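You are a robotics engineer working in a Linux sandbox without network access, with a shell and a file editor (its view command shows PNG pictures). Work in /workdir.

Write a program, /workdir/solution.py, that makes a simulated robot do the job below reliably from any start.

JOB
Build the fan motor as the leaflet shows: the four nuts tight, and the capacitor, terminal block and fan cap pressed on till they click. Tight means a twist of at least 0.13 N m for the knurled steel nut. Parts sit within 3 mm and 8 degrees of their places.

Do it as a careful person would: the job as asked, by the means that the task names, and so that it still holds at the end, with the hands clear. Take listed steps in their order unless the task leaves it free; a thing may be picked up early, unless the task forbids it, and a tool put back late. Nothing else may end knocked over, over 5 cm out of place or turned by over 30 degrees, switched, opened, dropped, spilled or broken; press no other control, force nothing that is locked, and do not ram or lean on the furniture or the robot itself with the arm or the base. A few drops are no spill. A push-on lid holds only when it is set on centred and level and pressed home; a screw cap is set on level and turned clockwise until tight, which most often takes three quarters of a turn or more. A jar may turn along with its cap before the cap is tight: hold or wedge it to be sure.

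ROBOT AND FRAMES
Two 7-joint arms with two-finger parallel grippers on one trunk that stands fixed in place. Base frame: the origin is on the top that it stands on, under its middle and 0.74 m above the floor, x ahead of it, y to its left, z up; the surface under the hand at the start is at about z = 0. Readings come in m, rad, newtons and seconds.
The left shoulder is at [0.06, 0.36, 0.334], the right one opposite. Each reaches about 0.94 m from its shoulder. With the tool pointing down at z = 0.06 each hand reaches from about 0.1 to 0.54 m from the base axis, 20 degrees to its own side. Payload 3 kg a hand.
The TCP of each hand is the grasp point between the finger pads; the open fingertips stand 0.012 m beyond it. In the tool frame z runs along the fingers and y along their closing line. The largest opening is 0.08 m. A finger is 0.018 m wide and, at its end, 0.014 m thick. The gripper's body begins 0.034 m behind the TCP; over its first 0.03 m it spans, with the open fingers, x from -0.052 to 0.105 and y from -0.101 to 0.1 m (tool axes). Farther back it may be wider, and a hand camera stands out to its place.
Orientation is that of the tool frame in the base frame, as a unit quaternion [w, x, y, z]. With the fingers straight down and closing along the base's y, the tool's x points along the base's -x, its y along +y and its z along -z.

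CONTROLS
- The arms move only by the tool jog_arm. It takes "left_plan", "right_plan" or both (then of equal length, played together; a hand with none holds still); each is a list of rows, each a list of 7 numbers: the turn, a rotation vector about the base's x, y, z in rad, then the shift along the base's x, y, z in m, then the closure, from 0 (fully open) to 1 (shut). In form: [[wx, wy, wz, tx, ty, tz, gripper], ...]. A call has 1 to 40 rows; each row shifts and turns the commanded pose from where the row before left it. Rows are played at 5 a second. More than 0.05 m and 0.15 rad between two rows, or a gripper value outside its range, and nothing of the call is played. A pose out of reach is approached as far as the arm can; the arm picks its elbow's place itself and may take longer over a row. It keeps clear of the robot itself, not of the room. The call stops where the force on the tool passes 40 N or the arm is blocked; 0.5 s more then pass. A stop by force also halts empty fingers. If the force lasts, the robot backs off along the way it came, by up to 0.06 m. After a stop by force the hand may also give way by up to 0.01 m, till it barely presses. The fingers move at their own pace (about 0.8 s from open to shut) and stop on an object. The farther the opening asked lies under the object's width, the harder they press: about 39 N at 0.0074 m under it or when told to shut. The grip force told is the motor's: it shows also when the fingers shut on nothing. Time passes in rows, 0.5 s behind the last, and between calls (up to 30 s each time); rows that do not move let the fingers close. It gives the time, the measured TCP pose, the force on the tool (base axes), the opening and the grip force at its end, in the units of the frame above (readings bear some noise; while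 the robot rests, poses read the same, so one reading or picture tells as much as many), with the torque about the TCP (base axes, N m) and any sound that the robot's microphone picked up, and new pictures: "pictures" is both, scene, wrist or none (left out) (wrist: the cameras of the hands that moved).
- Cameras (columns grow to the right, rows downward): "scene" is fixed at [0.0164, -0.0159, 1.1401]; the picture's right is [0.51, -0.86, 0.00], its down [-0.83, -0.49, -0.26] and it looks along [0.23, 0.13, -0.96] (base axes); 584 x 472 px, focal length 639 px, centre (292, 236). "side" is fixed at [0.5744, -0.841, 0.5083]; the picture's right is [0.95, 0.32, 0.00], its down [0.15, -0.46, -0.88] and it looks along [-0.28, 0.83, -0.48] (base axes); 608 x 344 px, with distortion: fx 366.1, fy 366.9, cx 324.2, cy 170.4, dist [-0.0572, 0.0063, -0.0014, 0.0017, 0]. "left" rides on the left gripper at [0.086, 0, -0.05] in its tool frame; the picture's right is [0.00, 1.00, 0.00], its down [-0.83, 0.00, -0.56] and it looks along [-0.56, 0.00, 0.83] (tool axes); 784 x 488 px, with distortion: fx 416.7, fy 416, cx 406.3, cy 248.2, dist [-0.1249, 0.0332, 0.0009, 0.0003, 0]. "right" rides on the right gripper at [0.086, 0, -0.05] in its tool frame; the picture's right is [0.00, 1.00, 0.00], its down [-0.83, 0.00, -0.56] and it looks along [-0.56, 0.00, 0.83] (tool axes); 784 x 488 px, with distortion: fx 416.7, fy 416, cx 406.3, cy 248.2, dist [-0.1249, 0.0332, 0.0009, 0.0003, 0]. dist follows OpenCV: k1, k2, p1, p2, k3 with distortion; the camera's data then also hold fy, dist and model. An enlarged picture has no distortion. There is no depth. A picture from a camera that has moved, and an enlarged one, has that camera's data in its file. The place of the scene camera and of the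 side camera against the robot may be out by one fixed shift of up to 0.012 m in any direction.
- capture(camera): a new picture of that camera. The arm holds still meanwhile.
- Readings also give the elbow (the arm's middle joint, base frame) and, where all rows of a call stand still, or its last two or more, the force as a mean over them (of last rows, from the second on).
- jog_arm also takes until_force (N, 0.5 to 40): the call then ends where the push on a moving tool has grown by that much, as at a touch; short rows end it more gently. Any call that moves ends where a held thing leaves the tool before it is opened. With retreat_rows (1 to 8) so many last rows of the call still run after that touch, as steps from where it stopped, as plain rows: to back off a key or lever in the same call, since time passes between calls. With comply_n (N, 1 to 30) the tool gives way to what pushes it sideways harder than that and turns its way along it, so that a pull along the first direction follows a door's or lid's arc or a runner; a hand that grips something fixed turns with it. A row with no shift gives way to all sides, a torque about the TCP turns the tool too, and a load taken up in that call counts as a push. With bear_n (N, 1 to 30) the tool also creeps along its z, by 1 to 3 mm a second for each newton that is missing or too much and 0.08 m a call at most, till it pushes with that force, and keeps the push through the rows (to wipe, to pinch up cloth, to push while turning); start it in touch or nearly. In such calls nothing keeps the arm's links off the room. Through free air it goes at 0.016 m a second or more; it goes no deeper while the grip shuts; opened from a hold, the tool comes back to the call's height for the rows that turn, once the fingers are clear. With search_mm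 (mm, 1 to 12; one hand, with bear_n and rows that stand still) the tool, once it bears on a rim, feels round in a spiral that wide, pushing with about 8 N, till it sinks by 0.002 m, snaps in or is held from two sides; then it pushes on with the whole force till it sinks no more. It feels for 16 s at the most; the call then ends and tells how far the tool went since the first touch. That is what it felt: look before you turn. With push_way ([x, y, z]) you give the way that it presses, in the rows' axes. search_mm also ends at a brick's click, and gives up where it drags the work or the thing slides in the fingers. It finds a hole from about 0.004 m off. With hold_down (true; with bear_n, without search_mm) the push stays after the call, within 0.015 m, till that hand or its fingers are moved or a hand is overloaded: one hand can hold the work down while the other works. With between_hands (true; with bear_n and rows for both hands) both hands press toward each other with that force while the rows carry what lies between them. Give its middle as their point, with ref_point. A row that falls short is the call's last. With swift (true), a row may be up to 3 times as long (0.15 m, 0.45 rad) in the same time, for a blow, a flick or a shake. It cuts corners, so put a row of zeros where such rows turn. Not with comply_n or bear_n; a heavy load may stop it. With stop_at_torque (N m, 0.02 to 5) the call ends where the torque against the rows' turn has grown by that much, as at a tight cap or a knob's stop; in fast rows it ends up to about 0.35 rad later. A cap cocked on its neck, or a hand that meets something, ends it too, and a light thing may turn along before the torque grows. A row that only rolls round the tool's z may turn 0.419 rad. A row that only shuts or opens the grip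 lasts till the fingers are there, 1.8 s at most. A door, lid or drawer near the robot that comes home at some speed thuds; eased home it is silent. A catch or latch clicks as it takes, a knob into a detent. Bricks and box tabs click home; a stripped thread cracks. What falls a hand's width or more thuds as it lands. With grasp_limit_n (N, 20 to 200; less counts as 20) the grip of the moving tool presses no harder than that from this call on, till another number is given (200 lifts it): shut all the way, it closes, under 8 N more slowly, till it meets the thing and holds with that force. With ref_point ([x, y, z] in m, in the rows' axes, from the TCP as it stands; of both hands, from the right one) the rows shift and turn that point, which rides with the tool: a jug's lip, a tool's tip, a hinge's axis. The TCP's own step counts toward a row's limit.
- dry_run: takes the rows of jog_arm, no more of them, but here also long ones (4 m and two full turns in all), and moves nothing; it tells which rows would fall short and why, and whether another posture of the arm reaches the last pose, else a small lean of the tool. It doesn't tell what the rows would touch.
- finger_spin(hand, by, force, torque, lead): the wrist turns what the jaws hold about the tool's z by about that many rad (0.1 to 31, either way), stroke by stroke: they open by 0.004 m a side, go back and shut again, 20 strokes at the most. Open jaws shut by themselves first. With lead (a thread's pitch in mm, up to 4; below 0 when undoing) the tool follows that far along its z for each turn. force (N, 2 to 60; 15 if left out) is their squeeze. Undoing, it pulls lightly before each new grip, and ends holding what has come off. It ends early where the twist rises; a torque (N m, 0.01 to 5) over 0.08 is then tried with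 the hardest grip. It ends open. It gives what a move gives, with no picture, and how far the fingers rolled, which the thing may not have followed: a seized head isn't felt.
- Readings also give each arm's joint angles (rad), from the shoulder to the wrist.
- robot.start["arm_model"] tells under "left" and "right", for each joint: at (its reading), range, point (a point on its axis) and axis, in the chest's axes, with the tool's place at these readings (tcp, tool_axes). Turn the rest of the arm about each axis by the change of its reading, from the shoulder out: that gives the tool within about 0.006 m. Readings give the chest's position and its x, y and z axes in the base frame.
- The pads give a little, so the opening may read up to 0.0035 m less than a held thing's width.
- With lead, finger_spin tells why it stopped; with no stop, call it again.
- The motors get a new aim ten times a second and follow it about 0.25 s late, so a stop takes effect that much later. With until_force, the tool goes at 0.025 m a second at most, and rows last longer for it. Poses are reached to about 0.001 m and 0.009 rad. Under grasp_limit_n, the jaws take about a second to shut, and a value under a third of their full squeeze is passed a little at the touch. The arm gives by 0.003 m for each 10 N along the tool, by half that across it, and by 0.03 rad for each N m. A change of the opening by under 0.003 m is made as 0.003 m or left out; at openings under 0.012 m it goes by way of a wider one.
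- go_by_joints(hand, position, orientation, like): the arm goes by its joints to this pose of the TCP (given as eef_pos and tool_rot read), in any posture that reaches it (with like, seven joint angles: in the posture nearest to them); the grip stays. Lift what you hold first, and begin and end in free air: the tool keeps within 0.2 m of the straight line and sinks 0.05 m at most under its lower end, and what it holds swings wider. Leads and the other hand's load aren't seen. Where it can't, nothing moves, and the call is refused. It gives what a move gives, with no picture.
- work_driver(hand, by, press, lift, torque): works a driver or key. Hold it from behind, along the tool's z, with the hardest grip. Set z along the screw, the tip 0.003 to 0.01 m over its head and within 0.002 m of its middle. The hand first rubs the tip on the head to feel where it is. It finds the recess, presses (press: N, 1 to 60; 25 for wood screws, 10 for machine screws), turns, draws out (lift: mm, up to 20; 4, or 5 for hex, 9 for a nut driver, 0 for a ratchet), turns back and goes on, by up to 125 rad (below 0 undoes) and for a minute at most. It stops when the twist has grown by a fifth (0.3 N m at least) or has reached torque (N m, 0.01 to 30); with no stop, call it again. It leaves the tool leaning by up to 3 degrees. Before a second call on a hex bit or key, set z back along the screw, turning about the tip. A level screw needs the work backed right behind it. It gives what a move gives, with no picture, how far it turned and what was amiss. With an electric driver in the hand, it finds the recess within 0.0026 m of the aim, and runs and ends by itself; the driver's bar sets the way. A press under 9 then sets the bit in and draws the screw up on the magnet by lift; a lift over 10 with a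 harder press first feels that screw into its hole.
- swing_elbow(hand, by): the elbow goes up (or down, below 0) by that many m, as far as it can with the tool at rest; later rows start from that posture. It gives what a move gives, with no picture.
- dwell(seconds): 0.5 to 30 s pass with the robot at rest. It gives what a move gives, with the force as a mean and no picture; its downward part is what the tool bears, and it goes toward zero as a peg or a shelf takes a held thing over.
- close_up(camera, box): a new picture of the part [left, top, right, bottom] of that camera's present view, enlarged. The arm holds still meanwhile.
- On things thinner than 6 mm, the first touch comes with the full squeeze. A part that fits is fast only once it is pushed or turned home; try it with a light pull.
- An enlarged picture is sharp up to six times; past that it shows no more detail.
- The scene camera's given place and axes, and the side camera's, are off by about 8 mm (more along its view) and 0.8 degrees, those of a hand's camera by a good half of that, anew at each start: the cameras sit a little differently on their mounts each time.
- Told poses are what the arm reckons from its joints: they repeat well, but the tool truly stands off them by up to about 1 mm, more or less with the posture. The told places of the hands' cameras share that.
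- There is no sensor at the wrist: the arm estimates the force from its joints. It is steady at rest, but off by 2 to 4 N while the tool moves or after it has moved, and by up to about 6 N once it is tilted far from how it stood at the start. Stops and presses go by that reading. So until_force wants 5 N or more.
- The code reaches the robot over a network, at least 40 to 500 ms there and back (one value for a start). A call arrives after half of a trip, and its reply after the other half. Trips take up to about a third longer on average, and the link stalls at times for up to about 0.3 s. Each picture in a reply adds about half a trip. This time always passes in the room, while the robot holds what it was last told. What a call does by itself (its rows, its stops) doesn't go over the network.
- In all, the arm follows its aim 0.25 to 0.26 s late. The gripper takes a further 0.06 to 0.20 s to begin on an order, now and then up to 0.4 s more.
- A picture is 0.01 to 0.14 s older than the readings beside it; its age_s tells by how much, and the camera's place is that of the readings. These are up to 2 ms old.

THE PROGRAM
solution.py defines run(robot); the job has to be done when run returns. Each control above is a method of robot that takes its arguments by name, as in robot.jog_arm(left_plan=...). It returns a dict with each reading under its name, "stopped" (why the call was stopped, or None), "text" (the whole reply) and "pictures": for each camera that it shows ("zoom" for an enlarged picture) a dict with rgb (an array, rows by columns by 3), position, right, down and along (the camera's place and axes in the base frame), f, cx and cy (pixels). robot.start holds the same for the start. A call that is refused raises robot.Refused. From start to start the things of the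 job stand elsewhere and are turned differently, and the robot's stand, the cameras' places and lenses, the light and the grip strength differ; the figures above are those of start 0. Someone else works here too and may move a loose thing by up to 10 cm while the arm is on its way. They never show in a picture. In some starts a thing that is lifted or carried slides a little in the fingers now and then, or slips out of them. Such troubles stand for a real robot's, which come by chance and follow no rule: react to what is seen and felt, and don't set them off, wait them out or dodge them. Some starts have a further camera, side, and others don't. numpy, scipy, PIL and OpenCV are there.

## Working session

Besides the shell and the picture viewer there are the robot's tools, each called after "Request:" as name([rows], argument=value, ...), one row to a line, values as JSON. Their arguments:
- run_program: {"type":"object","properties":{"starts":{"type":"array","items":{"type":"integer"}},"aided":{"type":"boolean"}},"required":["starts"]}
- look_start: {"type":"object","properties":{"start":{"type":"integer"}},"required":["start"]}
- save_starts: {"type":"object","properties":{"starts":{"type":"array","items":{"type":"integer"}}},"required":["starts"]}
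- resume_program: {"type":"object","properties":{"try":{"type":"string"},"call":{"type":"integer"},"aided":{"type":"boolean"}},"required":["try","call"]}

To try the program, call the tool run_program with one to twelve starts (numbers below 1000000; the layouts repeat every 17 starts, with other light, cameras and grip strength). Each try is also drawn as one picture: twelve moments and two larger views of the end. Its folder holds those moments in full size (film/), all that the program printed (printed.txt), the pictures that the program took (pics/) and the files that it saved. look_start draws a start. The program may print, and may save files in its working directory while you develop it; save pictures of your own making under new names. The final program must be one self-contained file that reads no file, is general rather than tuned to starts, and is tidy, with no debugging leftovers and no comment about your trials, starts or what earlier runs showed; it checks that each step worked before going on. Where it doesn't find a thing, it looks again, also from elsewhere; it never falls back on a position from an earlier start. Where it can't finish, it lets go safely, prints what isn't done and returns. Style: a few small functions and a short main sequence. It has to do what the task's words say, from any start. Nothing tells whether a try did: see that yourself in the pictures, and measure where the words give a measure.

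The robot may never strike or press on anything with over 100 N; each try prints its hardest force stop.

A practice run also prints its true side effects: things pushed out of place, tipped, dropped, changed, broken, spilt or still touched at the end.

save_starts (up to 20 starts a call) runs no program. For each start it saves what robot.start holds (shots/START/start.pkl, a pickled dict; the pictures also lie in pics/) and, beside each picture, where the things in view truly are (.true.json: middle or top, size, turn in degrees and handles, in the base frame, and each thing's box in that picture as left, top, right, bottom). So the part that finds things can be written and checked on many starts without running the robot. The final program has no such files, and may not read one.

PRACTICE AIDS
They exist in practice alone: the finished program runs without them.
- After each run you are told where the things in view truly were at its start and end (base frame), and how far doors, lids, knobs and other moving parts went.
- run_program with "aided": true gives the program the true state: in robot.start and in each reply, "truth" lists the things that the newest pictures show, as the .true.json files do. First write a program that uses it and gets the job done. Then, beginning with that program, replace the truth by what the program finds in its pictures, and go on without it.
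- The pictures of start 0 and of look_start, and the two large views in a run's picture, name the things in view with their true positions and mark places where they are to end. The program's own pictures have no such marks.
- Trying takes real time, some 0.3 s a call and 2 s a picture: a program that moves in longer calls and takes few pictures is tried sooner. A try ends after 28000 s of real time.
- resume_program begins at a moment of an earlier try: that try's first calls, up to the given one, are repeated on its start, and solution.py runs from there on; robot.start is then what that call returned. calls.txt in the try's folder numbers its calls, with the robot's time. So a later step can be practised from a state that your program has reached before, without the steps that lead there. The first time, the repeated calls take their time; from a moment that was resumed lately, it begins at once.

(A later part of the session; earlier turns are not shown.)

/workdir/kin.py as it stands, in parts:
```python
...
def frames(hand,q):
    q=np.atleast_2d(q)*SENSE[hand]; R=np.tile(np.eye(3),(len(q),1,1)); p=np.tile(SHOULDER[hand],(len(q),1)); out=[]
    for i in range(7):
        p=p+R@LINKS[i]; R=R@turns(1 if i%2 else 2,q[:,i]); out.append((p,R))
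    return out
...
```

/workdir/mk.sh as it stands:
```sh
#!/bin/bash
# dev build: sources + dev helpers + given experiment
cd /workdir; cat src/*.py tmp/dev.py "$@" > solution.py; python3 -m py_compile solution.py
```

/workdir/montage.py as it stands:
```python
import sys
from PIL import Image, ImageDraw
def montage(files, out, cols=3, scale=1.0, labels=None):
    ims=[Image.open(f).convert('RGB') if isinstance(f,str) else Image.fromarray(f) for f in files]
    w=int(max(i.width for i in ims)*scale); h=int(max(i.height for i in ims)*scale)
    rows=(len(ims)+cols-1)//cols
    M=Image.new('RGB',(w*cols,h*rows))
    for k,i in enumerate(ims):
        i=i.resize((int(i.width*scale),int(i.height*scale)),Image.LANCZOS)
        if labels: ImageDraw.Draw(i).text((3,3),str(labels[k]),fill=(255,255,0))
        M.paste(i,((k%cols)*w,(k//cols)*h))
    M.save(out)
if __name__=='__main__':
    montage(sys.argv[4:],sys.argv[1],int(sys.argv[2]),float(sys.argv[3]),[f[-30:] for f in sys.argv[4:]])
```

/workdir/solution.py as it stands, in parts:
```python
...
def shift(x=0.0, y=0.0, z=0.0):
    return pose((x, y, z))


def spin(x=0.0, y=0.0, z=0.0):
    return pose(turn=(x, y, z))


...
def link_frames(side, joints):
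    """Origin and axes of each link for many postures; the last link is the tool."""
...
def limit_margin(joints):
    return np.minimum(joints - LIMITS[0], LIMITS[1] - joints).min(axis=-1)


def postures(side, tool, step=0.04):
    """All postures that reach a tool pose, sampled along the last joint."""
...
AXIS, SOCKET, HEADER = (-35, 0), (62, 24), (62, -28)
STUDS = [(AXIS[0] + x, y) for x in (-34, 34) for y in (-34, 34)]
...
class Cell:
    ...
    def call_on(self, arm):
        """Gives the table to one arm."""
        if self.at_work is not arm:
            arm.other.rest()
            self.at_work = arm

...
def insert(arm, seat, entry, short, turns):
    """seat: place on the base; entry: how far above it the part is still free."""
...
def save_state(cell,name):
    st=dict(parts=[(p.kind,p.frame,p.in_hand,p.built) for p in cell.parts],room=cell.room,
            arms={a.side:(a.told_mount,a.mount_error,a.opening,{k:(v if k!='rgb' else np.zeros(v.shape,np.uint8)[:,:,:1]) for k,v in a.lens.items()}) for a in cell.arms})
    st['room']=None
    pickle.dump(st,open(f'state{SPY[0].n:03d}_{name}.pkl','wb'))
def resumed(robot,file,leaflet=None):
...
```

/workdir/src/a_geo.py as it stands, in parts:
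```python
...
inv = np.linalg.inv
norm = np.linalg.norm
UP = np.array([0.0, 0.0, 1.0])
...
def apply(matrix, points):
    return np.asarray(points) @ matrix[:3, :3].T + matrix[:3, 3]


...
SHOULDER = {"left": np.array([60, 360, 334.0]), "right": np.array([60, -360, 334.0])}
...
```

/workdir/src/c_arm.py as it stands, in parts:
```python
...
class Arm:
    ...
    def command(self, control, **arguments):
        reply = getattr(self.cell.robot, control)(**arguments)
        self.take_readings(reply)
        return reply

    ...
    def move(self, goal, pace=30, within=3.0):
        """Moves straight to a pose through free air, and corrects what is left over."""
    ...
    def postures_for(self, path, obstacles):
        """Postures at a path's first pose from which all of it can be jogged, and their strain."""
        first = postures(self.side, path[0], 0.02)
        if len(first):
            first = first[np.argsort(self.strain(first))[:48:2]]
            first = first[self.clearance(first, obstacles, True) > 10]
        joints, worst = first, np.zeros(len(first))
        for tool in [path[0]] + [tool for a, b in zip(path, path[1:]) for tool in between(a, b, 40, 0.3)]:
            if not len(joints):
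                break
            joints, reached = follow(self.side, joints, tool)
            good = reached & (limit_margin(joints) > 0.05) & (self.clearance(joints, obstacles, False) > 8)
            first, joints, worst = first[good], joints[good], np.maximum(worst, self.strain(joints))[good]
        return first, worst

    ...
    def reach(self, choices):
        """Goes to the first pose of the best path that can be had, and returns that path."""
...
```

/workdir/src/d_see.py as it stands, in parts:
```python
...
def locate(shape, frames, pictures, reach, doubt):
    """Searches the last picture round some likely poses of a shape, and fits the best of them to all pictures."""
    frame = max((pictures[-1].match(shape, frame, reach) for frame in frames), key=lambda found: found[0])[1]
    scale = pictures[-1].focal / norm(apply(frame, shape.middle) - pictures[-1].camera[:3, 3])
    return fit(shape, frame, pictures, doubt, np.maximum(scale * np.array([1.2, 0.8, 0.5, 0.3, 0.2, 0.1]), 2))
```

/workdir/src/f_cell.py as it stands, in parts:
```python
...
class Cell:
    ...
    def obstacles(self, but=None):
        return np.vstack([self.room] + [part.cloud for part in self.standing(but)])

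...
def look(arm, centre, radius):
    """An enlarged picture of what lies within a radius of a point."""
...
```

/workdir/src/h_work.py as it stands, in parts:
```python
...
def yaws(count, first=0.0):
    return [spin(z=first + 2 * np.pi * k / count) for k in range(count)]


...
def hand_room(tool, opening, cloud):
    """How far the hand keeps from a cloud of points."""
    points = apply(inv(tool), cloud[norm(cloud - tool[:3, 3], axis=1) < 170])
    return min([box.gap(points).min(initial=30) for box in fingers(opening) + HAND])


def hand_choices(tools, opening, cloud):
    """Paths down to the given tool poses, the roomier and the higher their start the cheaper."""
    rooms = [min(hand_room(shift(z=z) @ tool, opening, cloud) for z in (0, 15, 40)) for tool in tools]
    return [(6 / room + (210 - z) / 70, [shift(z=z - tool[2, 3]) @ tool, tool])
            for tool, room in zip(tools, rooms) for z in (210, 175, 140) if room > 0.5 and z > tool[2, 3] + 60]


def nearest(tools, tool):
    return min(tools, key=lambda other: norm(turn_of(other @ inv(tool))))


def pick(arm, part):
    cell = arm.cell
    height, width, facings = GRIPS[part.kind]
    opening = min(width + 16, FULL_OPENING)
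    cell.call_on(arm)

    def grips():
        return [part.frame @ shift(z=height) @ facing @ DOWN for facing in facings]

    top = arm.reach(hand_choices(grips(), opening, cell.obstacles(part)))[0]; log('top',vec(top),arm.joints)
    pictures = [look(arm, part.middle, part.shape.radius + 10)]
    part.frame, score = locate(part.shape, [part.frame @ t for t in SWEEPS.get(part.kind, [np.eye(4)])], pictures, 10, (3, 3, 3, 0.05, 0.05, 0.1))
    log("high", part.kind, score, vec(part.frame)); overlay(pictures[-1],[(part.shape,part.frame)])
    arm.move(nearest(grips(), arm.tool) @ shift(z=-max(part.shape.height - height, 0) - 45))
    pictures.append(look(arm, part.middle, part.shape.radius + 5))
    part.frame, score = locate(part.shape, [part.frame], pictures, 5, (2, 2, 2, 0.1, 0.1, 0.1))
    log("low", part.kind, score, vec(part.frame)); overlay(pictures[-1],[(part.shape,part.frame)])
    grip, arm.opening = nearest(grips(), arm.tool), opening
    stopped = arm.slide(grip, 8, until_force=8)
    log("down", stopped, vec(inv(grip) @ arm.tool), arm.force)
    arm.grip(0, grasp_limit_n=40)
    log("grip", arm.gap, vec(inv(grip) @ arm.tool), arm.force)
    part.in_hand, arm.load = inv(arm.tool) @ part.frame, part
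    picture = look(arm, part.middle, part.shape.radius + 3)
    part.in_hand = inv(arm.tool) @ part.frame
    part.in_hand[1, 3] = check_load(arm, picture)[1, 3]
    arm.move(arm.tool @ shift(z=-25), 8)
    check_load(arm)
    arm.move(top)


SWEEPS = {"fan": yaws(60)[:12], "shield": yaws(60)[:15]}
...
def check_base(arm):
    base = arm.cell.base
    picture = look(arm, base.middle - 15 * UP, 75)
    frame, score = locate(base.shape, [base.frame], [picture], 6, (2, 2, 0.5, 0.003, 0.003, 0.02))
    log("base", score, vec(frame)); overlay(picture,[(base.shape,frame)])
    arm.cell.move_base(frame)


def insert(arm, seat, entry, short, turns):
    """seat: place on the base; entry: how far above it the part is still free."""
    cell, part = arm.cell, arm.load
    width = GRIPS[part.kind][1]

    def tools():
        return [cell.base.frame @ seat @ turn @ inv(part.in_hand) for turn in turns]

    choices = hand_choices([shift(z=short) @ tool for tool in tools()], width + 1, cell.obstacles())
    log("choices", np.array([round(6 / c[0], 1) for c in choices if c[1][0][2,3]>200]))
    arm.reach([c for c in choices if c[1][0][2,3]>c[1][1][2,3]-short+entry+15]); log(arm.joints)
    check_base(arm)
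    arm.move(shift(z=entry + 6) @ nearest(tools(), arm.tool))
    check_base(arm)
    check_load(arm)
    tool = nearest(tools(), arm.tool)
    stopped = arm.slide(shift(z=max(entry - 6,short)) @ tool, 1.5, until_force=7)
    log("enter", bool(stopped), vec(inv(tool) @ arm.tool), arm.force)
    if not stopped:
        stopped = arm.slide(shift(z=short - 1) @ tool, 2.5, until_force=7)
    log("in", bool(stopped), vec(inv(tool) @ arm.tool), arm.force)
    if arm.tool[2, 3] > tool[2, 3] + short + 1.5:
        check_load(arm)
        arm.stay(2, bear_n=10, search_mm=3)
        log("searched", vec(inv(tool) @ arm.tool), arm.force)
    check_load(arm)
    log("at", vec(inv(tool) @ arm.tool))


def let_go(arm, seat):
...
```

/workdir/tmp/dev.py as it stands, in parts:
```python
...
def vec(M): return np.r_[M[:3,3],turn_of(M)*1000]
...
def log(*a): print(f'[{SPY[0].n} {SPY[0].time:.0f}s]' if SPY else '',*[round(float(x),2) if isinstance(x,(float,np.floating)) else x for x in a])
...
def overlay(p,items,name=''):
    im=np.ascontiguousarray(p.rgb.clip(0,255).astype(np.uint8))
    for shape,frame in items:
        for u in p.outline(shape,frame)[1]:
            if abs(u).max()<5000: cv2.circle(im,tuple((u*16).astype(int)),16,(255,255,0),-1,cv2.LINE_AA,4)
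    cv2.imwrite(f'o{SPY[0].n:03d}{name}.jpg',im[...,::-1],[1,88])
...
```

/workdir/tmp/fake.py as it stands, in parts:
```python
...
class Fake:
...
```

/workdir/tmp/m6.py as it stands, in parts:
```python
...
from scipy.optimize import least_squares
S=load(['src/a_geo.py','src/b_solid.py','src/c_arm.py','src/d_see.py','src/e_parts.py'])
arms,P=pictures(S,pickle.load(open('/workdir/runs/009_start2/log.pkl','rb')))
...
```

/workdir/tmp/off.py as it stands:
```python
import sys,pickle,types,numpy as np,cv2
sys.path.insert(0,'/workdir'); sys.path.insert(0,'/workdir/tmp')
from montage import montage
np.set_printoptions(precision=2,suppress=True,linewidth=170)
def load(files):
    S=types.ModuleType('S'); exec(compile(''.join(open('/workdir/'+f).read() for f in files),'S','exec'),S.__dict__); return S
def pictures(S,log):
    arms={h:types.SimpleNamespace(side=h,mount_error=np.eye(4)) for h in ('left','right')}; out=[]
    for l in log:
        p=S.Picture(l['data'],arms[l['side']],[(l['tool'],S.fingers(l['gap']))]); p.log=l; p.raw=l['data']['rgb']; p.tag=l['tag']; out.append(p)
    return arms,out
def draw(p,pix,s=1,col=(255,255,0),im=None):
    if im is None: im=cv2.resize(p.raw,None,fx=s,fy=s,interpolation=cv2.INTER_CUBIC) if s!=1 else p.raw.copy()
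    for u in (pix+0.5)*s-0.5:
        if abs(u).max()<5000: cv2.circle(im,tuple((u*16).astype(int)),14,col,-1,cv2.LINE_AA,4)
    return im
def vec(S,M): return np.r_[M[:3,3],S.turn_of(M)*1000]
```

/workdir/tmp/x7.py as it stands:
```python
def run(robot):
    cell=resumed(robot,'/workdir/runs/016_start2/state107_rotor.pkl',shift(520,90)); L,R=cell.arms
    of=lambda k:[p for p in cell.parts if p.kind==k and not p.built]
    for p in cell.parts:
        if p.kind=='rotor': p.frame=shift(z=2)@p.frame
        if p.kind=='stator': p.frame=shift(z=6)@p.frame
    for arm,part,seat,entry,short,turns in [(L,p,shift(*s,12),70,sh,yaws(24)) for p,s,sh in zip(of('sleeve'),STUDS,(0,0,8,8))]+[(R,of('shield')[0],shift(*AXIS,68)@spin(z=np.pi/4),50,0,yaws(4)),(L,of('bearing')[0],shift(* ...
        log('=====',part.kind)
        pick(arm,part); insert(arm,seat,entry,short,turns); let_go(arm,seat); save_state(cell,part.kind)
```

```bash
cd /workdir && cat > tmp/t.py <<'E'
import sys; sys.path.insert(0,'tmp')
from off import *
S=load(['solution.py'])
for tilt in (0,0.2,0.4,-0.2):
  print('tilt',tilt,'radius',list(range(130,330,20)))
  for z in (20,62,110,140,175,210):
    row=[]
    for r in range(130,330,20):
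        best=-1
        for yaw in (0,1.5,3,-1.5):
            q=S.postures('left',S.shift(60+r,360,z)@S.spin(y=tilt)@S.spin(z=yaw)@S.DOWN,0.02)
            q=q[S.link_frames('left',q)[3][0][:,2]>480] if len(q) else q
            if len(q) and S.limit_margin(q).max()>best: i=S.limit_margin(q).argmax(); best=S.limit_margin(q)[i]; q5=q[i,4]
        row.append(f'{best:5.2f}/{abs(q5):.1f}' if best>0 else '    -    ')
    print(f'{z:4d}',*row)
st=pickle.load(open('shots/2/start.pkl','rb')); print([j['range'] for j in st['arm_model']['left']['joints']] if 'joints' in st['arm_model']['left'] else st['arm_model']['left'])
E
python3 tmp/t.py
```

```text
tilt 0 radius [130, 150, 170, 190, 210, 230, 250, 270, 290, 310]
  20  0.06/2.8  0.11/2.7  0.16/2.7  0.21/2.6  0.26/2.6  0.32/2.5  0.37/2.5  0.38/2.3  0.34/2.5  0.29/2.6
  62  0.02/2.8  0.07/2.8  0.13/2.7  0.18/2.7  0.24/2.6  0.29/2.6  0.29/2.6  0.26/2.6  0.23/2.6  0.20/2.7
 110     -      0.05/2.8  0.11/2.7  0.16/2.7  0.19/2.7  0.17/2.7  0.15/2.7  0.13/2.7  0.11/2.7  0.15/1.4
 140     -      0.05/2.8  0.10/2.8  0.10/2.8  0.09/2.8  0.08/2.8  0.07/2.8  0.05/2.8  0.08/1.3  0.14/1.3
 175     -         -         -         -         -         -         -      0.02/1.2  0.08/1.2  0.15/1.2
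 210     -         -         -         -         -         -         -      0.04/1.0  0.10/1.1  0.16/1.1
tilt 0.2 radius [130, 150, 170, 190, 210, 230, 250, 270, 290, 310]
  20  0.19/2.7  0.24/2.6  0.29/2.6  0.29/2.6  0.25/2.6  0.21/2.6  0.17/1.5  0.23/1.5  0.28/1.4  0.33/1.4
  62  0.14/2.7  0.20/2.7  0.21/2.7  0.17/2.7  0.14/2.7  0.11/2.7  0.12/1.4  0.17/1.4  0.23/1.4  0.29/1.3
 110  0.10/2.8  0.08/2.8  0.06/2.8  0.04/2.8  0.02/2.8  0.02/1.2  0.08/1.2  0.15/1.3  0.21/1.2  0.27/1.2
 140     -         -         -         -         -      0.02/1.1  0.08/1.1  0.14/1.1  0.20/1.1  0.26/1.1
 175     -         -         -         -         -      0.03/1.0  0.09/1.0  0.15/1.0  0.21/1.0  0.27/1.1
 210     -         -         -         -         -      0.05/0.8  0.12/0.9  0.18/0.9  0.24/0.9  0.30/1.0
tilt 0.4 radius [130, 150, 170, 190, 210, 230, 250, 270, 290, 310]
  20  0.20/2.7  0.16/2.7  0.12/2.7  0.11/1.4  0.16/1.4  0.22/1.3  0.27/1.3  0.33/1.3  0.38/1.2  0.44/1.2
  62  0.10/2.8  0.06/2.8  0.03/2.8  0.05/1.3  0.11/1.3  0.17/1.2  0.23/1.2  0.29/1.2  0.34/1.1  0.41/1.1
 110     -         -         -      0.02/1.1  0.09/1.1  0.15/1.1  0.21/1.1  0.27/1.1  0.33/1.1  0.39/1.0
 140     -         -         -      0.02/1.0  0.08/1.0  0.14/1.0  0.20/1.0  0.27/1.0  0.33/1.0  0.39/1.0
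 175     -         -         -      0.03/0.8  0.10/0.9  0.16/0.9  0.22/0.9  0.28/0.9  0.34/0.9  0.40/0.9
 210     -         -      0.00/0.7  0.06/0.7  0.13/0.8  0.18/0.8  0.25/0.8  0.30/0.8  0.36/0.8  0.43/0.8
tilt -0.2 radius [130, 150, 170, 190, 210, 230, 250, 270, 290, 310]
  20     -         -      0.03/2.8  0.08/2.8  0.13/2.7  0.19/2.7  0.24/2.6  0.29/2.6  0.35/2.5  0.40/2.5
  62     -         -      0.00/2.9  0.05/2.8  0.11/2.8  0.16/2.7  0.22/2.6  0.27/2.6  0.32/2.5  0.38/2.5
 110     -         -         -      0.04/2.8  0.10/2.8  0.15/2.7  0.21/2.7  0.26/2.6  0.32/2.5  0.30/2.5
 140     -         -         -      0.05/2.8  0.10/2.8  0.16/2.7  0.21/2.6  0.24/2.6  0.23/2.6  0.21/2.6
 175     -         -      0.01/2.8  0.06/2.8  0.12/2.7  0.12/2.7  0.12/2.7  0.12/2.7  0.12/2.7  0.11/2.7
 210     -         -         -         -         -      0.01/2.8  0.01/2.8  0.02/2.8  0.02/2.8  0.04/1.2
{'at': [0.17907, -0.59132, 0.08465, 2.63423, 0.05306, 1.09799, 0.22445], 'range': [[-2.86234, 2.86234], [-1.72788, 1.72788], [-2.86234, 2.86234], [0.10472, 3.03687], [-2.86234, 2.86234], [-0.57596, 3.12414], [-3.64774, 2.07694]], 'point': [[0.06, 0.36, 0.0], [0.06, 0.36, 0.0], [-0.1133, 0.3914, 0.2624], [-0.0474, 0.3723, 0.3082], [0.3214, 0.2834, 0.2066], [0.3214, 0.2834, 0.2066], [0.4071, 0.2637, 0.0995]], 'axis': [[0.0, 0.0, -1.0], [0.1781, 0.984, 0.0], [0.5485, -0.0993, -0.8302], [0.2465, 0.968, 0.0471], [-0.8677, 0.1987, 0.4557], [0.2232, 0.9748, -0.0001], [0.0004, 0.0, 1.0]], 'slides': [False, False, False, False, False, False, False], 'tcp': [0.4071, 0.2637, -0.0005], 'tool_axes': [[-1.0, 0.0006, 0.0004], [0.0006, 1.0, 0.0], [-0.0004, 0.0, -1.0]]}
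```

```bash
cd /workdir
python3 - <<'E'
s=open('src/c_arm.py').read()
s=s.replace('''        first = postures(self.side, path[0], 0.02)
        if len(first):
''','''        first = postures(self.side, path[0], 0.02)
        first = first[limit_margin(first) > 0.09]
        if len(first):
''')
s=s.replace("(limit_margin(joints) > 0.05)","(limit_margin(joints) > 0.03)")
open('src/c_arm.py','w').write(s)
s=open('src/h_work.py').read()
a=s.index('def hand_choices('); b=s.index('def nearest(')
s=s[:a]+'''def approaches(arm, tools, opening, cloud, rise):
    """Paths (top, above, tool) that end at the given tool poses; the roomier and the higher, the cheaper."""
    choices = []
    for tool in tools:
        room = min(hand_room(shift(z=z) @ tool, opening, cloud) for z in (0, 0.3 * rise, rise))
        above, outward = shift(z=rise) @ tool, (tool[:3, 3] - SHOULDER[arm.side]) * [1, 1, 0]
        for z, out in itertools.product((210, 175, 140, 115), (0, 50)):
            top = shift(*out * outward / norm(outward) + max(z - above[2, 3], 0) * UP) @ above
            if room > 0.5 and z > above[2, 3] - 20:
                choices.append((6 / room + (210 - z) / 70 + out / 80, [top, above, tool]))
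    return choices


'''+s[b:]
s=s.replace("top = arm.reach(hand_choices(grips(), opening, cell.obstacles(part)))[0]","rise = max(part.shape.height - height, 0) + 45\n    top, above, _ = arm.reach(approaches(arm, grips(), opening, cell.obstacles(part), rise))")
s=s.replace("    arm.move(nearest(grips(), arm.tool) @ shift(z=-max(part.shape.height - height, 0) - 45))\n","    above = nearest(grips(), arm.tool) @ shift(z=-rise)\n    arm.move(above)\n")
s=s.replace("    arm.move(arm.tool @ shift(z=-25), 8)\n","    arm.move(above, 10)\n")
s=s.replace('''    choices = hand_choices([shift(z=short) @ tool for tool in tools()], width + 1, cell.obstacles())
    log("choices", np.array([round(6 / c[0], 1) for c in choices if c[1][0][2,3]>200]))
    arm.reach([c for c in choices if c[1][0][2,3]>c[1][1][2,3]-short+entry+15]); log(arm.joints)
''','''    log("choices", np.array([round(hand_room(shift(z=short) @ tool, width + 3, cell.obstacles()), 1) for tool in tools()]))
    arm.reach(approaches(arm, [shift(z=short) @ tool for tool in tools()], width + 3, cell.obstacles(), entry - short + 15)); log(arm.joints)
''')
open('src/h_work.py','w').write(s)
s=open('tmp/x7.py').read()
s=s.replace("        pick(arm,part);","        arm=min(cell.arms,key=lambda a:abs(norm((part.middle-SHOULDER[a.side])[:2])-500)); log(arm.side)\n        pick(arm,part);")
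open('tmp/x7.py','w').write(s)
E
./mk.sh tmp/x7.py
```

```text
(no output)
```

Request:
resume_program(try="016_start2", call=107, aided=true)

```text
start 2: the program crashed; ended at 206 s after 41 calls; force stops 0; side effects: none; picture: runs/020_start2/film.png
truly, at the start (base frame, m): motor base middle [0.36, 0.09, 0.041], turned -98.0 degrees; ball bearing middle [0.35, 0.385, 0.017], turned -90.0 degrees; ball bearing middle [0.35, 0.305, 0.017], turned -90.0 degrees; small wound stator middle [0.394, 0.563, 0.023], turned 147.0 degrees; rotor middle [0.547, 0.369, 0.052], turned -83.0 degrees; distance sleeve middle [0.27, 0.435, 0.034], turned -90.0 degrees; distance sleeve middle [0.27, 0.375, 0.034], turned -90.0 degrees; distance sleeve middle [0.27, 0.315, 0.034], turned -90.0 degrees; distance sleeve middle [0.27, 0.255, 0.034], turned -90.0 degrees; end shield middle [0.421, -0.118, 0.015], turned 78.0 degrees; white fan middle [0.423, -0.291, 0.014], turned 134.0 degrees; knurled steel nut middle [0.227, 0.135, 0.007], turned 74.0 degrees; knurled steel nut middle [0.307, -0.274, 0.013], turned 29.0 degrees; knurled steel nut middle [0.17, -0.18, 0.007], turned -167.0 degrees; knurled steel nut middle [0.265, -0.26, 0.013], turned -90.0 degrees; capacitor middle [0.214, -0.16, 0.012], turned -174.0 degrees
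truly, at the end (base frame, m): motor base middle [0.359, 0.092, 0.041], turned -97.0 degrees; ball bearing middle [0.35, 0.305, 0.017], turned -90.0 degrees; small wound stator middle [0.364, 0.126, 0.041], turned 56.0 degrees; rotor middle [0.364, 0.127, 0.067], turned -112.0 degrees; distance sleeve middle [0.334, 0.164, 0.04], turned 7.0 degrees; distance sleeve middle [0.27, 0.375, 0.034], turned -90.0 degrees; distance sleeve middle [0.27, 0.315, 0.034], turned -90.0 degrees; distance sleeve middle [0.27, 0.255, 0.034], turned -90.0 degrees; end shield middle [0.421, -0.118, 0.015], turned 78.0 degrees; white fan middle [0.423, -0.291, 0.014], turned 134.0 degrees; knurled steel nut middle [0.227, 0.135, 0.007], turned 74.0 degrees; knurled steel nut middle [0.307, -0.274, 0.013], turned 29.0 degrees; knurled steel nut middle [0.17, -0.18, 0.007], turned -167.0 degrees; knurled steel nut middle [0.265, -0.26, 0.013], turned -90.0 degrees; capacitor middle [0.214, -0.16, 0.012], turned -174.0 degrees; green terminal block middle [0.266, -0.202, 0.013], turned -136.0 degrees
156s] left
[117 168s] top [ 270.   435.   115.  2720.7 1570.8   -0. ] [ 1.04  0.19 -1.55  2.77 -2.65 -0.41  0.09]
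[118 168s] high sleeve 0.9 [  270.63   434.       4.42     1.62     1.26 -1570.78]
[120 170s] low sleeve 0.89 [  270.55   433.82     4.43     1.22     1.46 -1570.74]
[121 172s] down None [ 1.05  0.25 -0.57  2.21  5.07  4.49] [ 1.2 -0.2  1.5]
[122 173s] grip 11.2 [ 1.08  0.12 -0.47  2.95  7.8  -2.71] [ 0.6 -0.2  1.8]
[123 173s] held 0.74 [  0.87  -0.59 -56.15   1.25  -2.83 520.19] -> [  0.6   -0.26 -56.05  -9.13  12.2  520.18] 11.2
[125 175s] held 0.77 [  0.87  -0.26 -56.15   1.25  -2.83 520.19] -> [  0.62  -0.22 -55.99  -8.53  10.1  520.18] 11.2
[126 176s] choices [-7.3  0.   1.7  3.5 -6.  -5.2 -5.5  4.7  2.  -0.5 -7.1 -7.1 -7.  -1.2  1.8  3.7  4.7  4.7  4.6  3.6  1.7 -1.7 -7.2 -7.3]
[134 187s] [ 0.61 -0.45  0.01  2.88  0.01  0.71  0.22]
[135 187s] base 0.88 [  359.42    90.81    -0.2     -1.29     0.41 -1701.36]
[137 188s] base 0.89 [  359.39    91.15    -0.32    -0.84     0.36 -1701.1 ]
[138 188s] held 0.72 [  0.87  -0.26 -56.15   1.25  -2.83 520.19] -> [  0.45  -0.14 -55.7   -9.28   0.42 520.18] 11.2
[139 191s] enter False [  0.97   0.27 -63.87   0.69   2.5   -0.19] [ 2.  -1.6  0.9]
[140 197s] in False [ 0.12  0.15  0.63 -0.89  4.85 -0.19] [ 1.4 -4.   1.3]
[141 197s] held 0.81 [  0.87  -0.26 -56.15   1.25  -2.83 520.19] -> [  1.03  -0.23 -56.17  -0.28  20.96 520.19] 11.2
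[141 197s] at [-0.25 -0.25  0.77 -0.34 -1.33 -0.61]
[142 198s] open 15.1 [ 2.4 -1.5  0.3]
[145 201s] built sleeve 0.85 [ 0.04 -0.51 -0.5   4.63 13.92  0.  ]
[147 203s] base 0.88 [  359.57    90.68    -0.12    -1.4     -0.04 -1701.23]
[147 203s] ===== sleeve
[147 203s] right
Traceback (most recent call last):
  File "solution.py", line 971, in run
    pick(arm,part); insert(arm,seat,entry,short,turns); let_go(arm,seat); save_state(cell,part.kind)
    ~~~~^^^^^^^^^^
  File "solution.py", line 823, in pick
    top, above, _ = arm.reach(approaches(arm, grips(), opening, cell.obstacles(part), rise)); log('top',vec(top),arm.joints)
                    ~~~~~~~~~^^^^^^^^^^^^^^^^^^^^^^^^^^^^^^^^^^^^^^^^^^^^^^^^^^^^^^^^^^^^^^^
  File "solution.py", line 397, in reach
    raise Trouble(f"out of the {self.side} arm's reach")
<run_path>.Trouble: out of the right arm's reach
```

```bash
cd /workdir && python3 - <<'E'
s=open('src/h_work.py').read()
s=s.replace('''def pick(arm, part):
    cell = arm.cell
''','''def reach_with_either(cell, place, choices):
    """Brings the arm that suits a place best to the start of one of its choices(arm)."""
    for arm in sorted(cell.arms, key=lambda arm: abs(norm((place - SHOULDER[arm.side])[:2]) - 470)):
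        try:
            cell.call_on(arm)
            return arm, arm.reach(choices(arm))
        except Trouble as trouble:
            last = trouble
    raise last


def pick(cell, part):
''')
s=s.replace("    cell.call_on(arm)\n\n    def grips","\n    def grips")
s=s.replace("top, above, _ = arm.reach(approaches(arm, grips(), opening, cell.obstacles(part), rise)); log('top',","arm, (top, above, _) = reach_with_either(cell, part.middle, lambda arm: approaches(arm, grips(), opening, cell.obstacles(part), rise)); log('top',arm.side,")
s=s.replace("    arm.move(top)\n","    arm.move(top)\n    return arm\n")
open('src/h_work.py','w').write(s)
E
cat > tmp/x7.py <<'E'
def run(robot):
    cell=resumed(robot,'/workdir/runs/020_start2/state147_sleeve.pkl',shift(520,90)); L,R=cell.arms
    of=lambda k:[p for p in cell.parts if p.kind==k and not p.built]
    for part,seat,entry,short,turns in [(p,shift(*s,12),70,sh,yaws(24)) for p,s,sh in zip(of('sleeve'),STUDS[1:],(0,0,8))]+[(of('shield')[0],shift(*AXIS,68)@spin(z=np.pi/4),50,0,yaws(4)),(of('bearing')[0],shift(*AXIS,79),39,3,yaws(24))]:
        log('=====',part.kind)
        arm=pick(cell,part); insert(arm,seat,entry,short,turns); let_go(arm,seat); save_state(cell,part.kind)
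    part=of('nut')[0]; seat=shift(*STUDS[0],73)
    arm=pick(cell,part); insert(arm,shift(z=5)@seat,5,0,yaws(24),search=False); save_state(cell,'nutheld')
E
sed -i 's/def insert(arm, seat, entry, short, turns):/def insert(arm, seat, entry, short, turns, search=True):/; s/    if arm.tool\[2, 3\] > tool\[2, 3\] + short + 1.5:/    if search and arm.tool[2, 3] > tool[2, 3] + short + 1.5:/' src/h_work.py
cat > tmp/f.py <<'E'
import sys; sys.path.insert(0,'tmp')
from off import *
from fake import Fake
S=load(['solution.py'])
S.locate=lambda shape,frames,*a: (frames[0],1.0)
S.fit=lambda shape,frame,*a: (frame,1.0)
S.overlay=S.save_state=lambda *a: None
r=Fake(S,int(sys.argv[1])); Fake.finger_spin=lambda s,**k:s.out(); S.run(r); print('ok',r.n,r.q)
E
./mk.sh tmp/x7.py; time python3 tmp/f.py 2 | grep -E "==|top|choices|ok|Err|Trou"; ls runs/020_start2/*.pkl; tail -2 runs/020_start2/calls.txt
```

```text
[148 0s] ===== sleeve
[159 0s] top left [ 270.    375.    115.   1202.24 2902.45   -0.  ] [ 1.47  0.17 -1.71  2.8  -2.69 -0.4   1.7 ]
[168 0s] choices [-7.3 -7.3 -0.9  1.6  4.3  5.   5.   5.   4.2  1.6 -0.9 -7.3 -7.3 -7.3 -0.9  1.6  4.1 -6.  -5.9 -6.   4.1  1.6 -0.9 -7.3]
[189 0s] ===== sleeve
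[195 0s] top right [  270.    315.    140.  -2720.7  1570.8     0. ] [ 0.53  1.05  1.04  1.48 -0.95  1.16 -0.36]
[204 0s] choices [-7.3 -7.3 -7.3 -0.9  1.6  4.3  5.   5.   5.   4.2  1.6 -0.8 -7.3 -7.3 -7.3 -0.9  1.6  4.2 -6.  -5.8 -5.7  4.1  1.6 -0.8]
[222 0s] ===== sleeve
[223 0s] top right [ 270.   255.   210.  2720.7 1570.8   -0. ] [ 1.01  0.45  0.26  1.79 -0.14  0.92 -2.86]
[232 0s] choices [-8.  -1.   4.   5.   5.   5.   5.   5.   4.1 -0.8 -8.  -8.  -8.  -1.   4.   5.   2.   2.   2.   5.   4.1 -0.8 -8.  -8. ]
[246 0s] ===== shield
[247 0s] top right [  421.    -118.     210.   -2760.89  1499.04     0.  ] [ 0.57 -0.14  0.02  2.59  0.01  0.7  -1.56]
[256 0s] choices [3. 3. 3. 3.]
[270 0s] ===== bearing
[274 0s] top left [ 350.    305.    210.   -410.06 3114.72    0.  ] [-0.66 -0.97  1.    2.94  0.9   1.09 -0.2 ]
[283 0s] choices [0.5 0.5 0.5 0.5 0.5 0.5 0.5 0.5 0.5 0.5 0.5 0.5 0.5 0.5 0.5 0.5 0.5 0.5 0.5 0.5 0.5 0.5 0.5 0.5]
runs/020_start2/state147_sleeve.pkl
147 202.9 s close_up
148 205.8 s go_by_jointsTraceback (most recent call last):
  File "/workdir/tmp/f.py", line 8, in <module>
    r=Fake(S,int(sys.argv[1])); Fake.finger_spin=lambda s,**k:s.out(); S.run(r); print('ok',r.n,r.q)
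                                                                       ~~~~~^^^
  File "S", line 977, in run
  File "S", line 884, in insert
  File "S", line 397, in reach
S.Trouble: out of the left arm's reach

real	0m13.755s
user	0m13.243s
sys	0m0.261s
```

```bash
cd /workdir && sed -i 's/39,3,yaws/39,3.5,yaws/' tmp/x7.py; ./mk.sh tmp/x7.py; python3 tmp/f.py 2 | tail -3
```

```text
[319 0s] held 1.0 [  0.    0.  -16.   -0.   -0.  785.4] -> [  0.    0.  -16.   -0.   -0.  785.4] 0.0
[319 0s] at [-0.  0.  1.  0. -0.  0.]
ok 172 {'left': array([-0.6 , -0.66, -0.  ,  2.91, -0.  ,  0.89,  0.  ]), 'right': array([ 1.08,  0.49,  0.  ,  2.06, -0.  ,  0.59,  1.48])}
```

Request:
resume_program(try="020_start2", call=147, aided=true)

```text
start 2: the program ran to its end; ended at 427 s after 172 calls; force stops 0; side effects: fm nut is still touched; picture: runs/021_start2/film.png
truly, at the start (base frame, m): motor base middle [0.36, 0.09, 0.041], turned -98.0 degrees; ball bearing middle [0.35, 0.385, 0.017], turned -90.0 degrees; ball bearing middle [0.35, 0.305, 0.017], turned -90.0 degrees; small wound stator middle [0.394, 0.563, 0.023], turned 147.0 degrees; rotor middle [0.547, 0.369, 0.052], turned -83.0 degrees; distance sleeve middle [0.27, 0.435, 0.034], turned -90.0 degrees; distance sleeve middle [0.27, 0.375, 0.034], turned -90.0 degrees; distance sleeve middle [0.27, 0.315, 0.034], turned -90.0 degrees; distance sleeve middle [0.27, 0.255, 0.034], turned -90.0 degrees; end shield middle [0.421, -0.118, 0.015], turned 78.0 degrees; white fan middle [0.423, -0.291, 0.014], turned 134.0 degrees; knurled steel nut middle [0.227, 0.135, 0.007], turned 74.0 degrees; knurled steel nut middle [0.307, -0.274, 0.013], turned 29.0 degrees; knurled steel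 nut middle [0.17, -0.18, 0.007], turned -167.0 degrees; knurled steel nut middle [0.265, -0.26, 0.013], turned -90.0 degrees; capacitor middle [0.214, -0.16, 0.012], turned -174.0 degrees
truly, at the end (base frame, m): motor base middle [0.359, 0.091, 0.041], turned -97.0 degrees; ball bearing middle [0.363, 0.126, 0.083], turned -157.0 degrees; small wound stator middle [0.364, 0.126, 0.041], turned 56.0 degrees; rotor middle [0.364, 0.126, 0.067], turned -111.0 degrees; distance sleeve middle [0.334, 0.164, 0.04], turned 8.0 degrees; distance sleeve middle [0.402, 0.156, 0.04], turned 8.0 degrees; distance sleeve middle [0.325, 0.097, 0.04], turned -7.0 degrees; distance sleeve middle [0.393, 0.088, 0.04], turned 128.0 degrees; end shield middle [0.363, 0.126, 0.077], turned 83.0 degrees; white fan middle [0.423, -0.291, 0.014], turned 134.0 degrees; knurled steel nut middle [0.334, 0.164, 0.084], turned 37.0 degrees; knurled steel nut middle [0.307, -0.274, 0.013], turned 29.0 degrees; knurled steel nut middle [0.17, -0.18, 0.007], turned -167.0 degrees; knurled steel nut middle [0.265, -0.26, 0.013], turned -90.0 degrees; capacitor middle [0.214, -0.16, 0.012], turned -174.0 degrees; green terminal block middle [0.266, -0.202, 0.013], turned -136.0 degrees
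   -2.53 -1834.96] 20.5
[289 386s] enter False [  0.76   0.21 -33.12  -1.7   -0.29  -1.97] [1.2 1.  1.3]
   > 290 jog_arm stopped in row 10 (left hand): 
[290 389s] in True [ -0.79   0.29 -14.13   8.1    6.03  -1.97] [1.5 1.3 0. ]
[291 389s] held 0.81 [   -0.33     0.34   -15.19     5.43     0.7  -1834.96] -> [   -0.36     0.35   -15.17   -18.09    19.42 -1834.83] 20.5
   > 292 jog_arm the left tool went since the first touch: [-0.0019, 0.0004, -0.0012]
   > 292 jog_arm stopped in row 2 (left hand): it sank and bears again, or is held from two sides; the commanded pose is now the measured one
[292 397s] searched [ 1.19 -1.13 -3.72 -7.05 -2.11 -1.98] [ 1.4  1.  -0.8]
[293 397s] held 0.49 [   -0.33     0.34   -15.19     5.43     0.7  -1834.96] -> [   -0.54     0.31   -15.1     27.61   -20.34 -1834.87] 20.5
[293 397s] at [ 0.65 -1.19 -3.78 -7.28 -7.25 -1.84]
[294 398s] open 24.5 [ 0.4  0.7 -0.3]
[297 401s] built bearing 0.95 [ 0.19  0.2  -0.29  1.44  0.06  0.  ]
[299 402s] base 0.81 [  359.52    90.86    -0.48    -1.91    -0.14 -1701.5 ]
[303 411s] top right [ 227.    135.    210.   -786.59 3041.53    0.  ] [ 1.21  0.09  0.04  2.3  -0.01  0.75  0.74]
[304 411s] high nut 0.82 [ 227.97  134.41   -0.74   -3.15   -1.25 1291.56]
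[306 413s] low nut 0.64 [ 227.94  134.56   -0.81  -27.49    2.59 1291.42]
[307 416s] down None [ 0.17 -0.02  0.49  4.35  4.85  2.49] [-0.9 -0.4 -1. ]
[308 417s] grip 17.3 [ 0.21 -0.1   0.59  4.35  4.85  2.49] [-0.8 -0.6 -1.1]
[309 417s] held 0.69 [  0.22   0.17 -15.96   3.85  -2.68 788.75] -> [  0.29   0.6  -15.93  23.71  -8.76 788.73] 17.3
[311 419s] held 0.71 [  0.22   0.6  -15.96   3.85  -2.68 788.75] -> [  0.31   0.6  -15.94  23.55  -8.44 788.73] 17.3
[312 420s] choices [8.  7.7 8.2 8.  8.  8.1 8.1 8.  8.  8.2 7.5 6.7 7.9 6.7 7.2 8.  8.2 8.  8.  8.1 8.1 8.  8.  7.8]
[313 423s] [ 1.1   0.28 -0.02  2.04  0.01  0.84  1.21]
[314 423s] base 0.9 [  359.22    90.12    -0.57    -3.09    -1.62 -1702.47]
[316 424s] base 0.92 [  359.04    90.4     -0.43    -3.24    -2.86 -1703.  ]
[317 424s] held 0.79 [  0.22   0.6  -15.96   3.85  -2.68 788.75] -> [  0.26   0.62 -15.93  24.09  -7.62 788.73] 17.3
   > 318 jog_arm stopped in row 7 (right hand): 
[318 427s] enter True [0.15 0.35 1.06 3.95 2.25 2.48] [ 0.1 -0.7  1.3]
[318 427s] in True [0.15 0.35 1.06 3.95 2.25 2.48] [ 0.1 -0.7  1.3]
[319 427s] held 0.76 [  0.22   0.6  -15.96   3.85  -2.68 788.75] -> [  0.49   0.52 -16.11   8.79  -3.08 788.76] 17.3
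[319 427s] at [ 0.32  0.08  0.48  3.89 -2.99  2.33]
```

```bash
cd /workdir; grep -vE "base|choices|REFUSED" runs/021_start2/printed.txt | head -105 | cut -c1-150 | grep -E "==|enter|in |searched|built|low|at |went|top"; ls runs/021_start2/*.pkl; python3 montage.py tmp/a.png 3 0.6 runs/021_start2/o{166,169,173,253,261,264,268,291,293,297,317,319}.jpg 2>&1 | tail -1; ls runs/021_start2/ | grep jpg | tr -d '\n' | sed 's/.jpg//g'
```

```text
[148 204s] ===== sleeve
[158 218s] top left [ 270.    375.    115.   1202.24 2902.45   -0.  ] [ 1.47  0.2  -1.72  2.81 -2.62 -0.41  1.61]
[161 219s] low sleeve 0.94 [  270.93   374.03     4.3     -2.5      0.56 -1570.79]
[180 240s] enter False [ -0.02   0.58 -64.18   1.2    3.53   5.94] [ 1.2 -0.4  2.2]
[181 246s] in False [-0.59  0.93  0.51 -1.46  4.4  -3.01] [0.9 0.3 0.8]
[182 246s] at [-0.62  0.04  0.88  1.34 -0.26 -3.29]
[186 250s] built sleeve 0.69 [ 0.62  0.41  0.01 -3.09 -2.29  0.  ]
[188 252s] ===== sleeve
[194 264s] top right [  270.    315.    140.  -2720.7  1570.8     0. ] [ 0.53  1.06  1.04  1.48 -0.95  1.17 -0.36]
[197 266s] low sleeve 0.91 [  270.62   313.23     5.32    -0.17     3.67 -1570.74]
[213 285s] enter False [ -0.35   0.58 -63.76   4.37   4.61  -1.13] [ 1.   1.2 -1.6]
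   > 214 jog_arm stopped in row 26 (right hand): 
[214 291s] in True [ 0.21  0.58 -0.16  5.92 -3.24  0.81] [1.2 0.5 1.2]
[215 291s] at [ 0.15  0.22 -0.35  3.87 -6.13 -0.06]
[219 296s] built sleeve 0.75 [-0.77 -0.45  0.72 -3.22  6.93 -0.  ]
[221 297s] ===== sleeve
[222 300s] top right [ 270.   255.   210.  2720.7 1570.8   -0. ] [ 1.    0.45  0.27  1.79 -0.15  0.93 -2.85]
[225 302s] low sleeve 0.94 [  270.55   253.25     3.77    -0.46     0.07 -1570.81]
[237 317s] enter False [  0.16  -0.11 -63.95  -1.62   1.42   1.67] [ 0.8 -0.9  0.2]
[238 322s] in False [-0.42 -0.34 -5.86 -1.62  1.42  1.67] [2.  0.1 1.8]
[239 322s] at [-0.2  -0.15 -6.42 -1.28 -1.85  2.45]
[243 327s] built sleeve 0.78 [-0.54  0.02  0.18 -1.25 -6.12 -0.  ]
[245 328s] ===== shield
[246 330s] top right [  421.    -118.     210.   -2760.89  1499.04     0.  ] [ 0.58 -0.14  0.01  2.59  0.01  0.7  -1.56]
[249 333s] low shield 0.95 [ 420.65 -119.3     4.9     1.82    2.33 2137.54]
[261 346s] enter False [  0.29  -0.54 -43.39  -1.06   5.49   0.34] [0.4 0.3 0.6]
[262 351s] in False [-0.2  -0.21  0.71  0.56 -0.63  0.34] [-0.7  0.2  2.9]
[263 351s] at [-0.12 -0.26  0.3   0.1  -3.06 -0.05]
[267 355s] built shield 0.92 [ 0.21 -0.21 -0.19 -0.42  2.16 -1.89]
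[269 356s] ===== bearing
[273 368s] top left [ 350.    305.    210.   -410.06 3114.72    0.  ] [-0.67 -0.98  1.02  2.93  0.92  1.1  -0.21]
[276 369s] low bearing 0.57 [  350.25   304.35    12.19    -5.44     2.   -1570.74]
[289 386s] enter False [  0.76   0.21 -33.12  -1.7   -0.29  -1.97] [1.2 1.  1.3]
   > 290 jog_arm stopped in row 10 (left hand): 
[290 389s] in True [ -0.79   0.29 -14.13   8.1    6.03  -1.97] [1.5 1.3 0. ]
   > 292 jog_arm the left tool went since the first touch: [-0.0019, 0.0004, -0.0012]
   > 292 jog_arm stopped in row 2 (left hand): it sank and bears again, or is held from two sides; the commanded pose is now the measured one
[292 397s] searched [ 1.19 -1.13 -3.72 -7.05 -2.11 -1.98] [ 1.4  1.  -0.8]
[293 397s] at [ 0.65 -1.19 -3.78 -7.28 -7.25 -1.84]
[297 401s] built bearing 0.95 [ 0.19  0.2  -0.29  1.44  0.06  0.  ]
[303 411s] top right [ 227.    135.    210.   -786.59 3041.53    0.  ] [ 1.21  0.09  0.04  2.3  -0.01  0.75  0.74]
[306 413s] low nut 0.64 [ 227.94  134.56   -0.81  -27.49    2.59 1291.42]
   > 318 jog_arm stopped in row 7 (right hand): 
[318 427s] enter True [0.15 0.35 1.06 3.95 2.25 2.48] [ 0.1 -0.7  1.3]
[318 427s] in True [0.15 0.35 1.06 3.95 2.25 2.48] [ 0.1 -0.7  1.3]
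[319 427s] at [ 0.32  0.08  0.48  3.89 -2.99  2.33]
runs/021_start2/state188_sleeve.pkl
runs/021_start2/state221_sleeve.pkl
runs/021_start2/state245_sleeve.pkl
runs/021_start2/state269_shield.pkl
runs/021_start2/state299_bearing.pkl
runs/021_start2/state319_nutheld.pkl
FileNotFoundError: [Errno 2] No such file or directory: 'runs/021_start2/o169.jpg'
o159o161o164o166o176o178o179o182o186o188o195o197o200o202o209o211o212o215o219o221o223o225o228o230o233o235o236o239o243o245o247o249o252o254o257o259o260o263o267o269o274o276o279o281o285o287o288o291o293o297o299o304o306o309o311o314o316o317o319
```

```bash
cd /workdir
cat > tmp/x8.py <<'E'
def run(robot):
    cell=resumed(robot,'/workdir/runs/021_start2/state319_nutheld.pkl',shift(520,90)); L,R=cell.arms
    part=[p for p in cell.parts if p.in_hand is not None][0]; R.load=part; cell.at_work=R
    seat=cell.base.frame@shift(*STUDS[0],73)
    for k in range(4):
        r=R.command('finger_spin',hand='right',by=25,force=15,torque=0.17,lead=0.8)
        log(r['stopped'],R.tool[:3,3],R.gap,R.force,R.joints,r['right_moment'],[k for k in r if 'right' not in k and 'left' not in k])
        R.load=None; R.opening=R.gap
        p=look(R,apply(seat,[0,0,8]),16); f,s=locate(part.shape,[seat],[p],7,(0.3,0.3,4,.02,.02,.02)); log('nut',s,vec(inv(seat)@f)); overlay(p,[(part.shape,f)])
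        if 'twist' in r['text'] and 'rose' in r['text']: break
    R.move(shift(z=210-R.tool[2,3])@R.tool); check_base(R)
E
sed -i 's/l\[:260\]/l[:420]/' tmp/dev.py; ./mk.sh tmp/x8.py
```

```text
(no output)
```

Request:
resume_program(try="021_start2", call=319, aided=true)

```text
start 2: the program ran to its end; ended at 596 s after 9 calls; force stops 0; side effects: none; picture: runs/022_start2/film.png
truly, at the start (base frame, m): motor base middle [0.36, 0.09, 0.041], turned -98.0 degrees; ball bearing middle [0.35, 0.385, 0.017], turned -90.0 degrees; ball bearing middle [0.35, 0.305, 0.017], turned -90.0 degrees; small wound stator middle [0.394, 0.563, 0.023], turned 147.0 degrees; rotor middle [0.547, 0.369, 0.052], turned -83.0 degrees; distance sleeve middle [0.27, 0.435, 0.034], turned -90.0 degrees; distance sleeve middle [0.27, 0.375, 0.034], turned -90.0 degrees; distance sleeve middle [0.27, 0.315, 0.034], turned -90.0 degrees; distance sleeve middle [0.27, 0.255, 0.034], turned -90.0 degrees; end shield middle [0.421, -0.118, 0.015], turned 78.0 degrees; white fan middle [0.423, -0.291, 0.014], turned 134.0 degrees; knurled steel nut middle [0.227, 0.135, 0.007], turned 74.0 degrees; knurled steel nut middle [0.307, -0.274, 0.013], turned 29.0 degrees; knurled steel nut middle [0.17, -0.18, 0.007], turned -167.0 degrees; knurled steel nut middle [0.265, -0.26, 0.013], turned -90.0 degrees; capacitor middle [0.214, -0.16, 0.012], turned -174.0 degrees
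truly, at the end (base frame, m): motor base middle [0.359, 0.092, 0.041], turned -97.0 degrees; ball bearing middle [0.363, 0.126, 0.083], turned -157.0 degrees; small wound stator middle [0.363, 0.126, 0.041], turned 56.0 degrees; rotor middle [0.363, 0.126, 0.067], turned -110.0 degrees; distance sleeve middle [0.334, 0.164, 0.04], turned 8.0 degrees; distance sleeve middle [0.401, 0.156, 0.04], turned 8.0 degrees; distance sleeve middle [0.325, 0.097, 0.04], turned -7.0 degrees; distance sleeve middle [0.393, 0.088, 0.04], turned 128.0 degrees; end shield middle [0.363, 0.126, 0.077], turned 83.0 degrees; white fan middle [0.423, -0.291, 0.014], turned 134.0 degrees; knurled steel nut middle [0.334, 0.164, 0.079], turned 23.0 degrees; knurled steel nut middle [0.307, -0.274, 0.013], turned 29.0 degrees; knurled steel nut middle [0.17, -0.18, 0.007], turned -167.0 degrees; knurled steel nut middle [0.265, -0.26, 0.013], turned -90.0 degrees; capacitor middle [0.214, -0.16, 0.012], turned -174.0 degrees; green terminal block middle [0.266, -0.202, 0.013], turned -136.0 degrees
   > 321 finger_spin fingers rolled: 16.755
   > 321 finger_spin strokes: 6
[321 487s] None [334.5 163.8  91. ] 28.4 [1.6 0.1 0.2] [ 1.44  0.53 -0.35  2.05  0.32  0.61  2.08] [-0.05, 0.3, -0.18] ['stopped', 'text', 'time_s', 'chest position', 'chest axes', 'head pan, tilt', 'stops so far', 'fingers rolled', 'strokes', 'truth', 'pictures']
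[322 487s] nut 0.58 [  1.62   1.24   1.32   2.82 -14.49  -0.01]
   > 323 finger_spin fingers rolled: 15.708
   > 323 finger_spin strokes: 6
[323 547s] None [334.4 163.4  88.7] 28.1 [-0.3  0.2 -0.9] [ 1.45  0.53 -0.36  2.06  0.34  0.6   2.08] [-0.05, -0.08, -0.07] ['stopped', 'text', 'time_s', 'chest position', 'chest axes', 'head pan, tilt', 'stops so far', 'fingers rolled', 'strokes', 'truth', 'pictures']
[324 547s] nut 0.78 [ 0.43  0.41  0.44  0.7  -1.88 -0.  ]
   > 325 finger_spin fingers rolled: 6.737
   > 325 finger_spin strokes: 5
   > 325 finger_spin stopped: the twist at the wrist rose to the torque asked for
[325 594s] the twist at the wrist rose to the torque asked for [334.1 163.1  87.9] 28.1 [ 0.7 -0.2 -0.3] [ 0.88  0.51  0.21  2.06 -0.15  0.59 -0.16] [-0.05, 0.16, -0.06] ['stopped', 'text', 'time_s', 'chest position', 'chest axes', 'head pan, tilt', 'stops so far', 'fingers rolled', 'strokes', 'truth', 'pictures']
[326 594s] nut 0.85 [ 0.51 -1.05 -0.39 -1.77 -0.1  -0.  ]
[328 596s] base 0.36 [  358.58    90.01    -0.51    -3.82    -2.44 -1698.3 ]
```

```bash
cd /workdir; python3 montage.py tmp/a.png 2 0.8 runs/022_start2/o*.jpg
```

```text
(no output)
```

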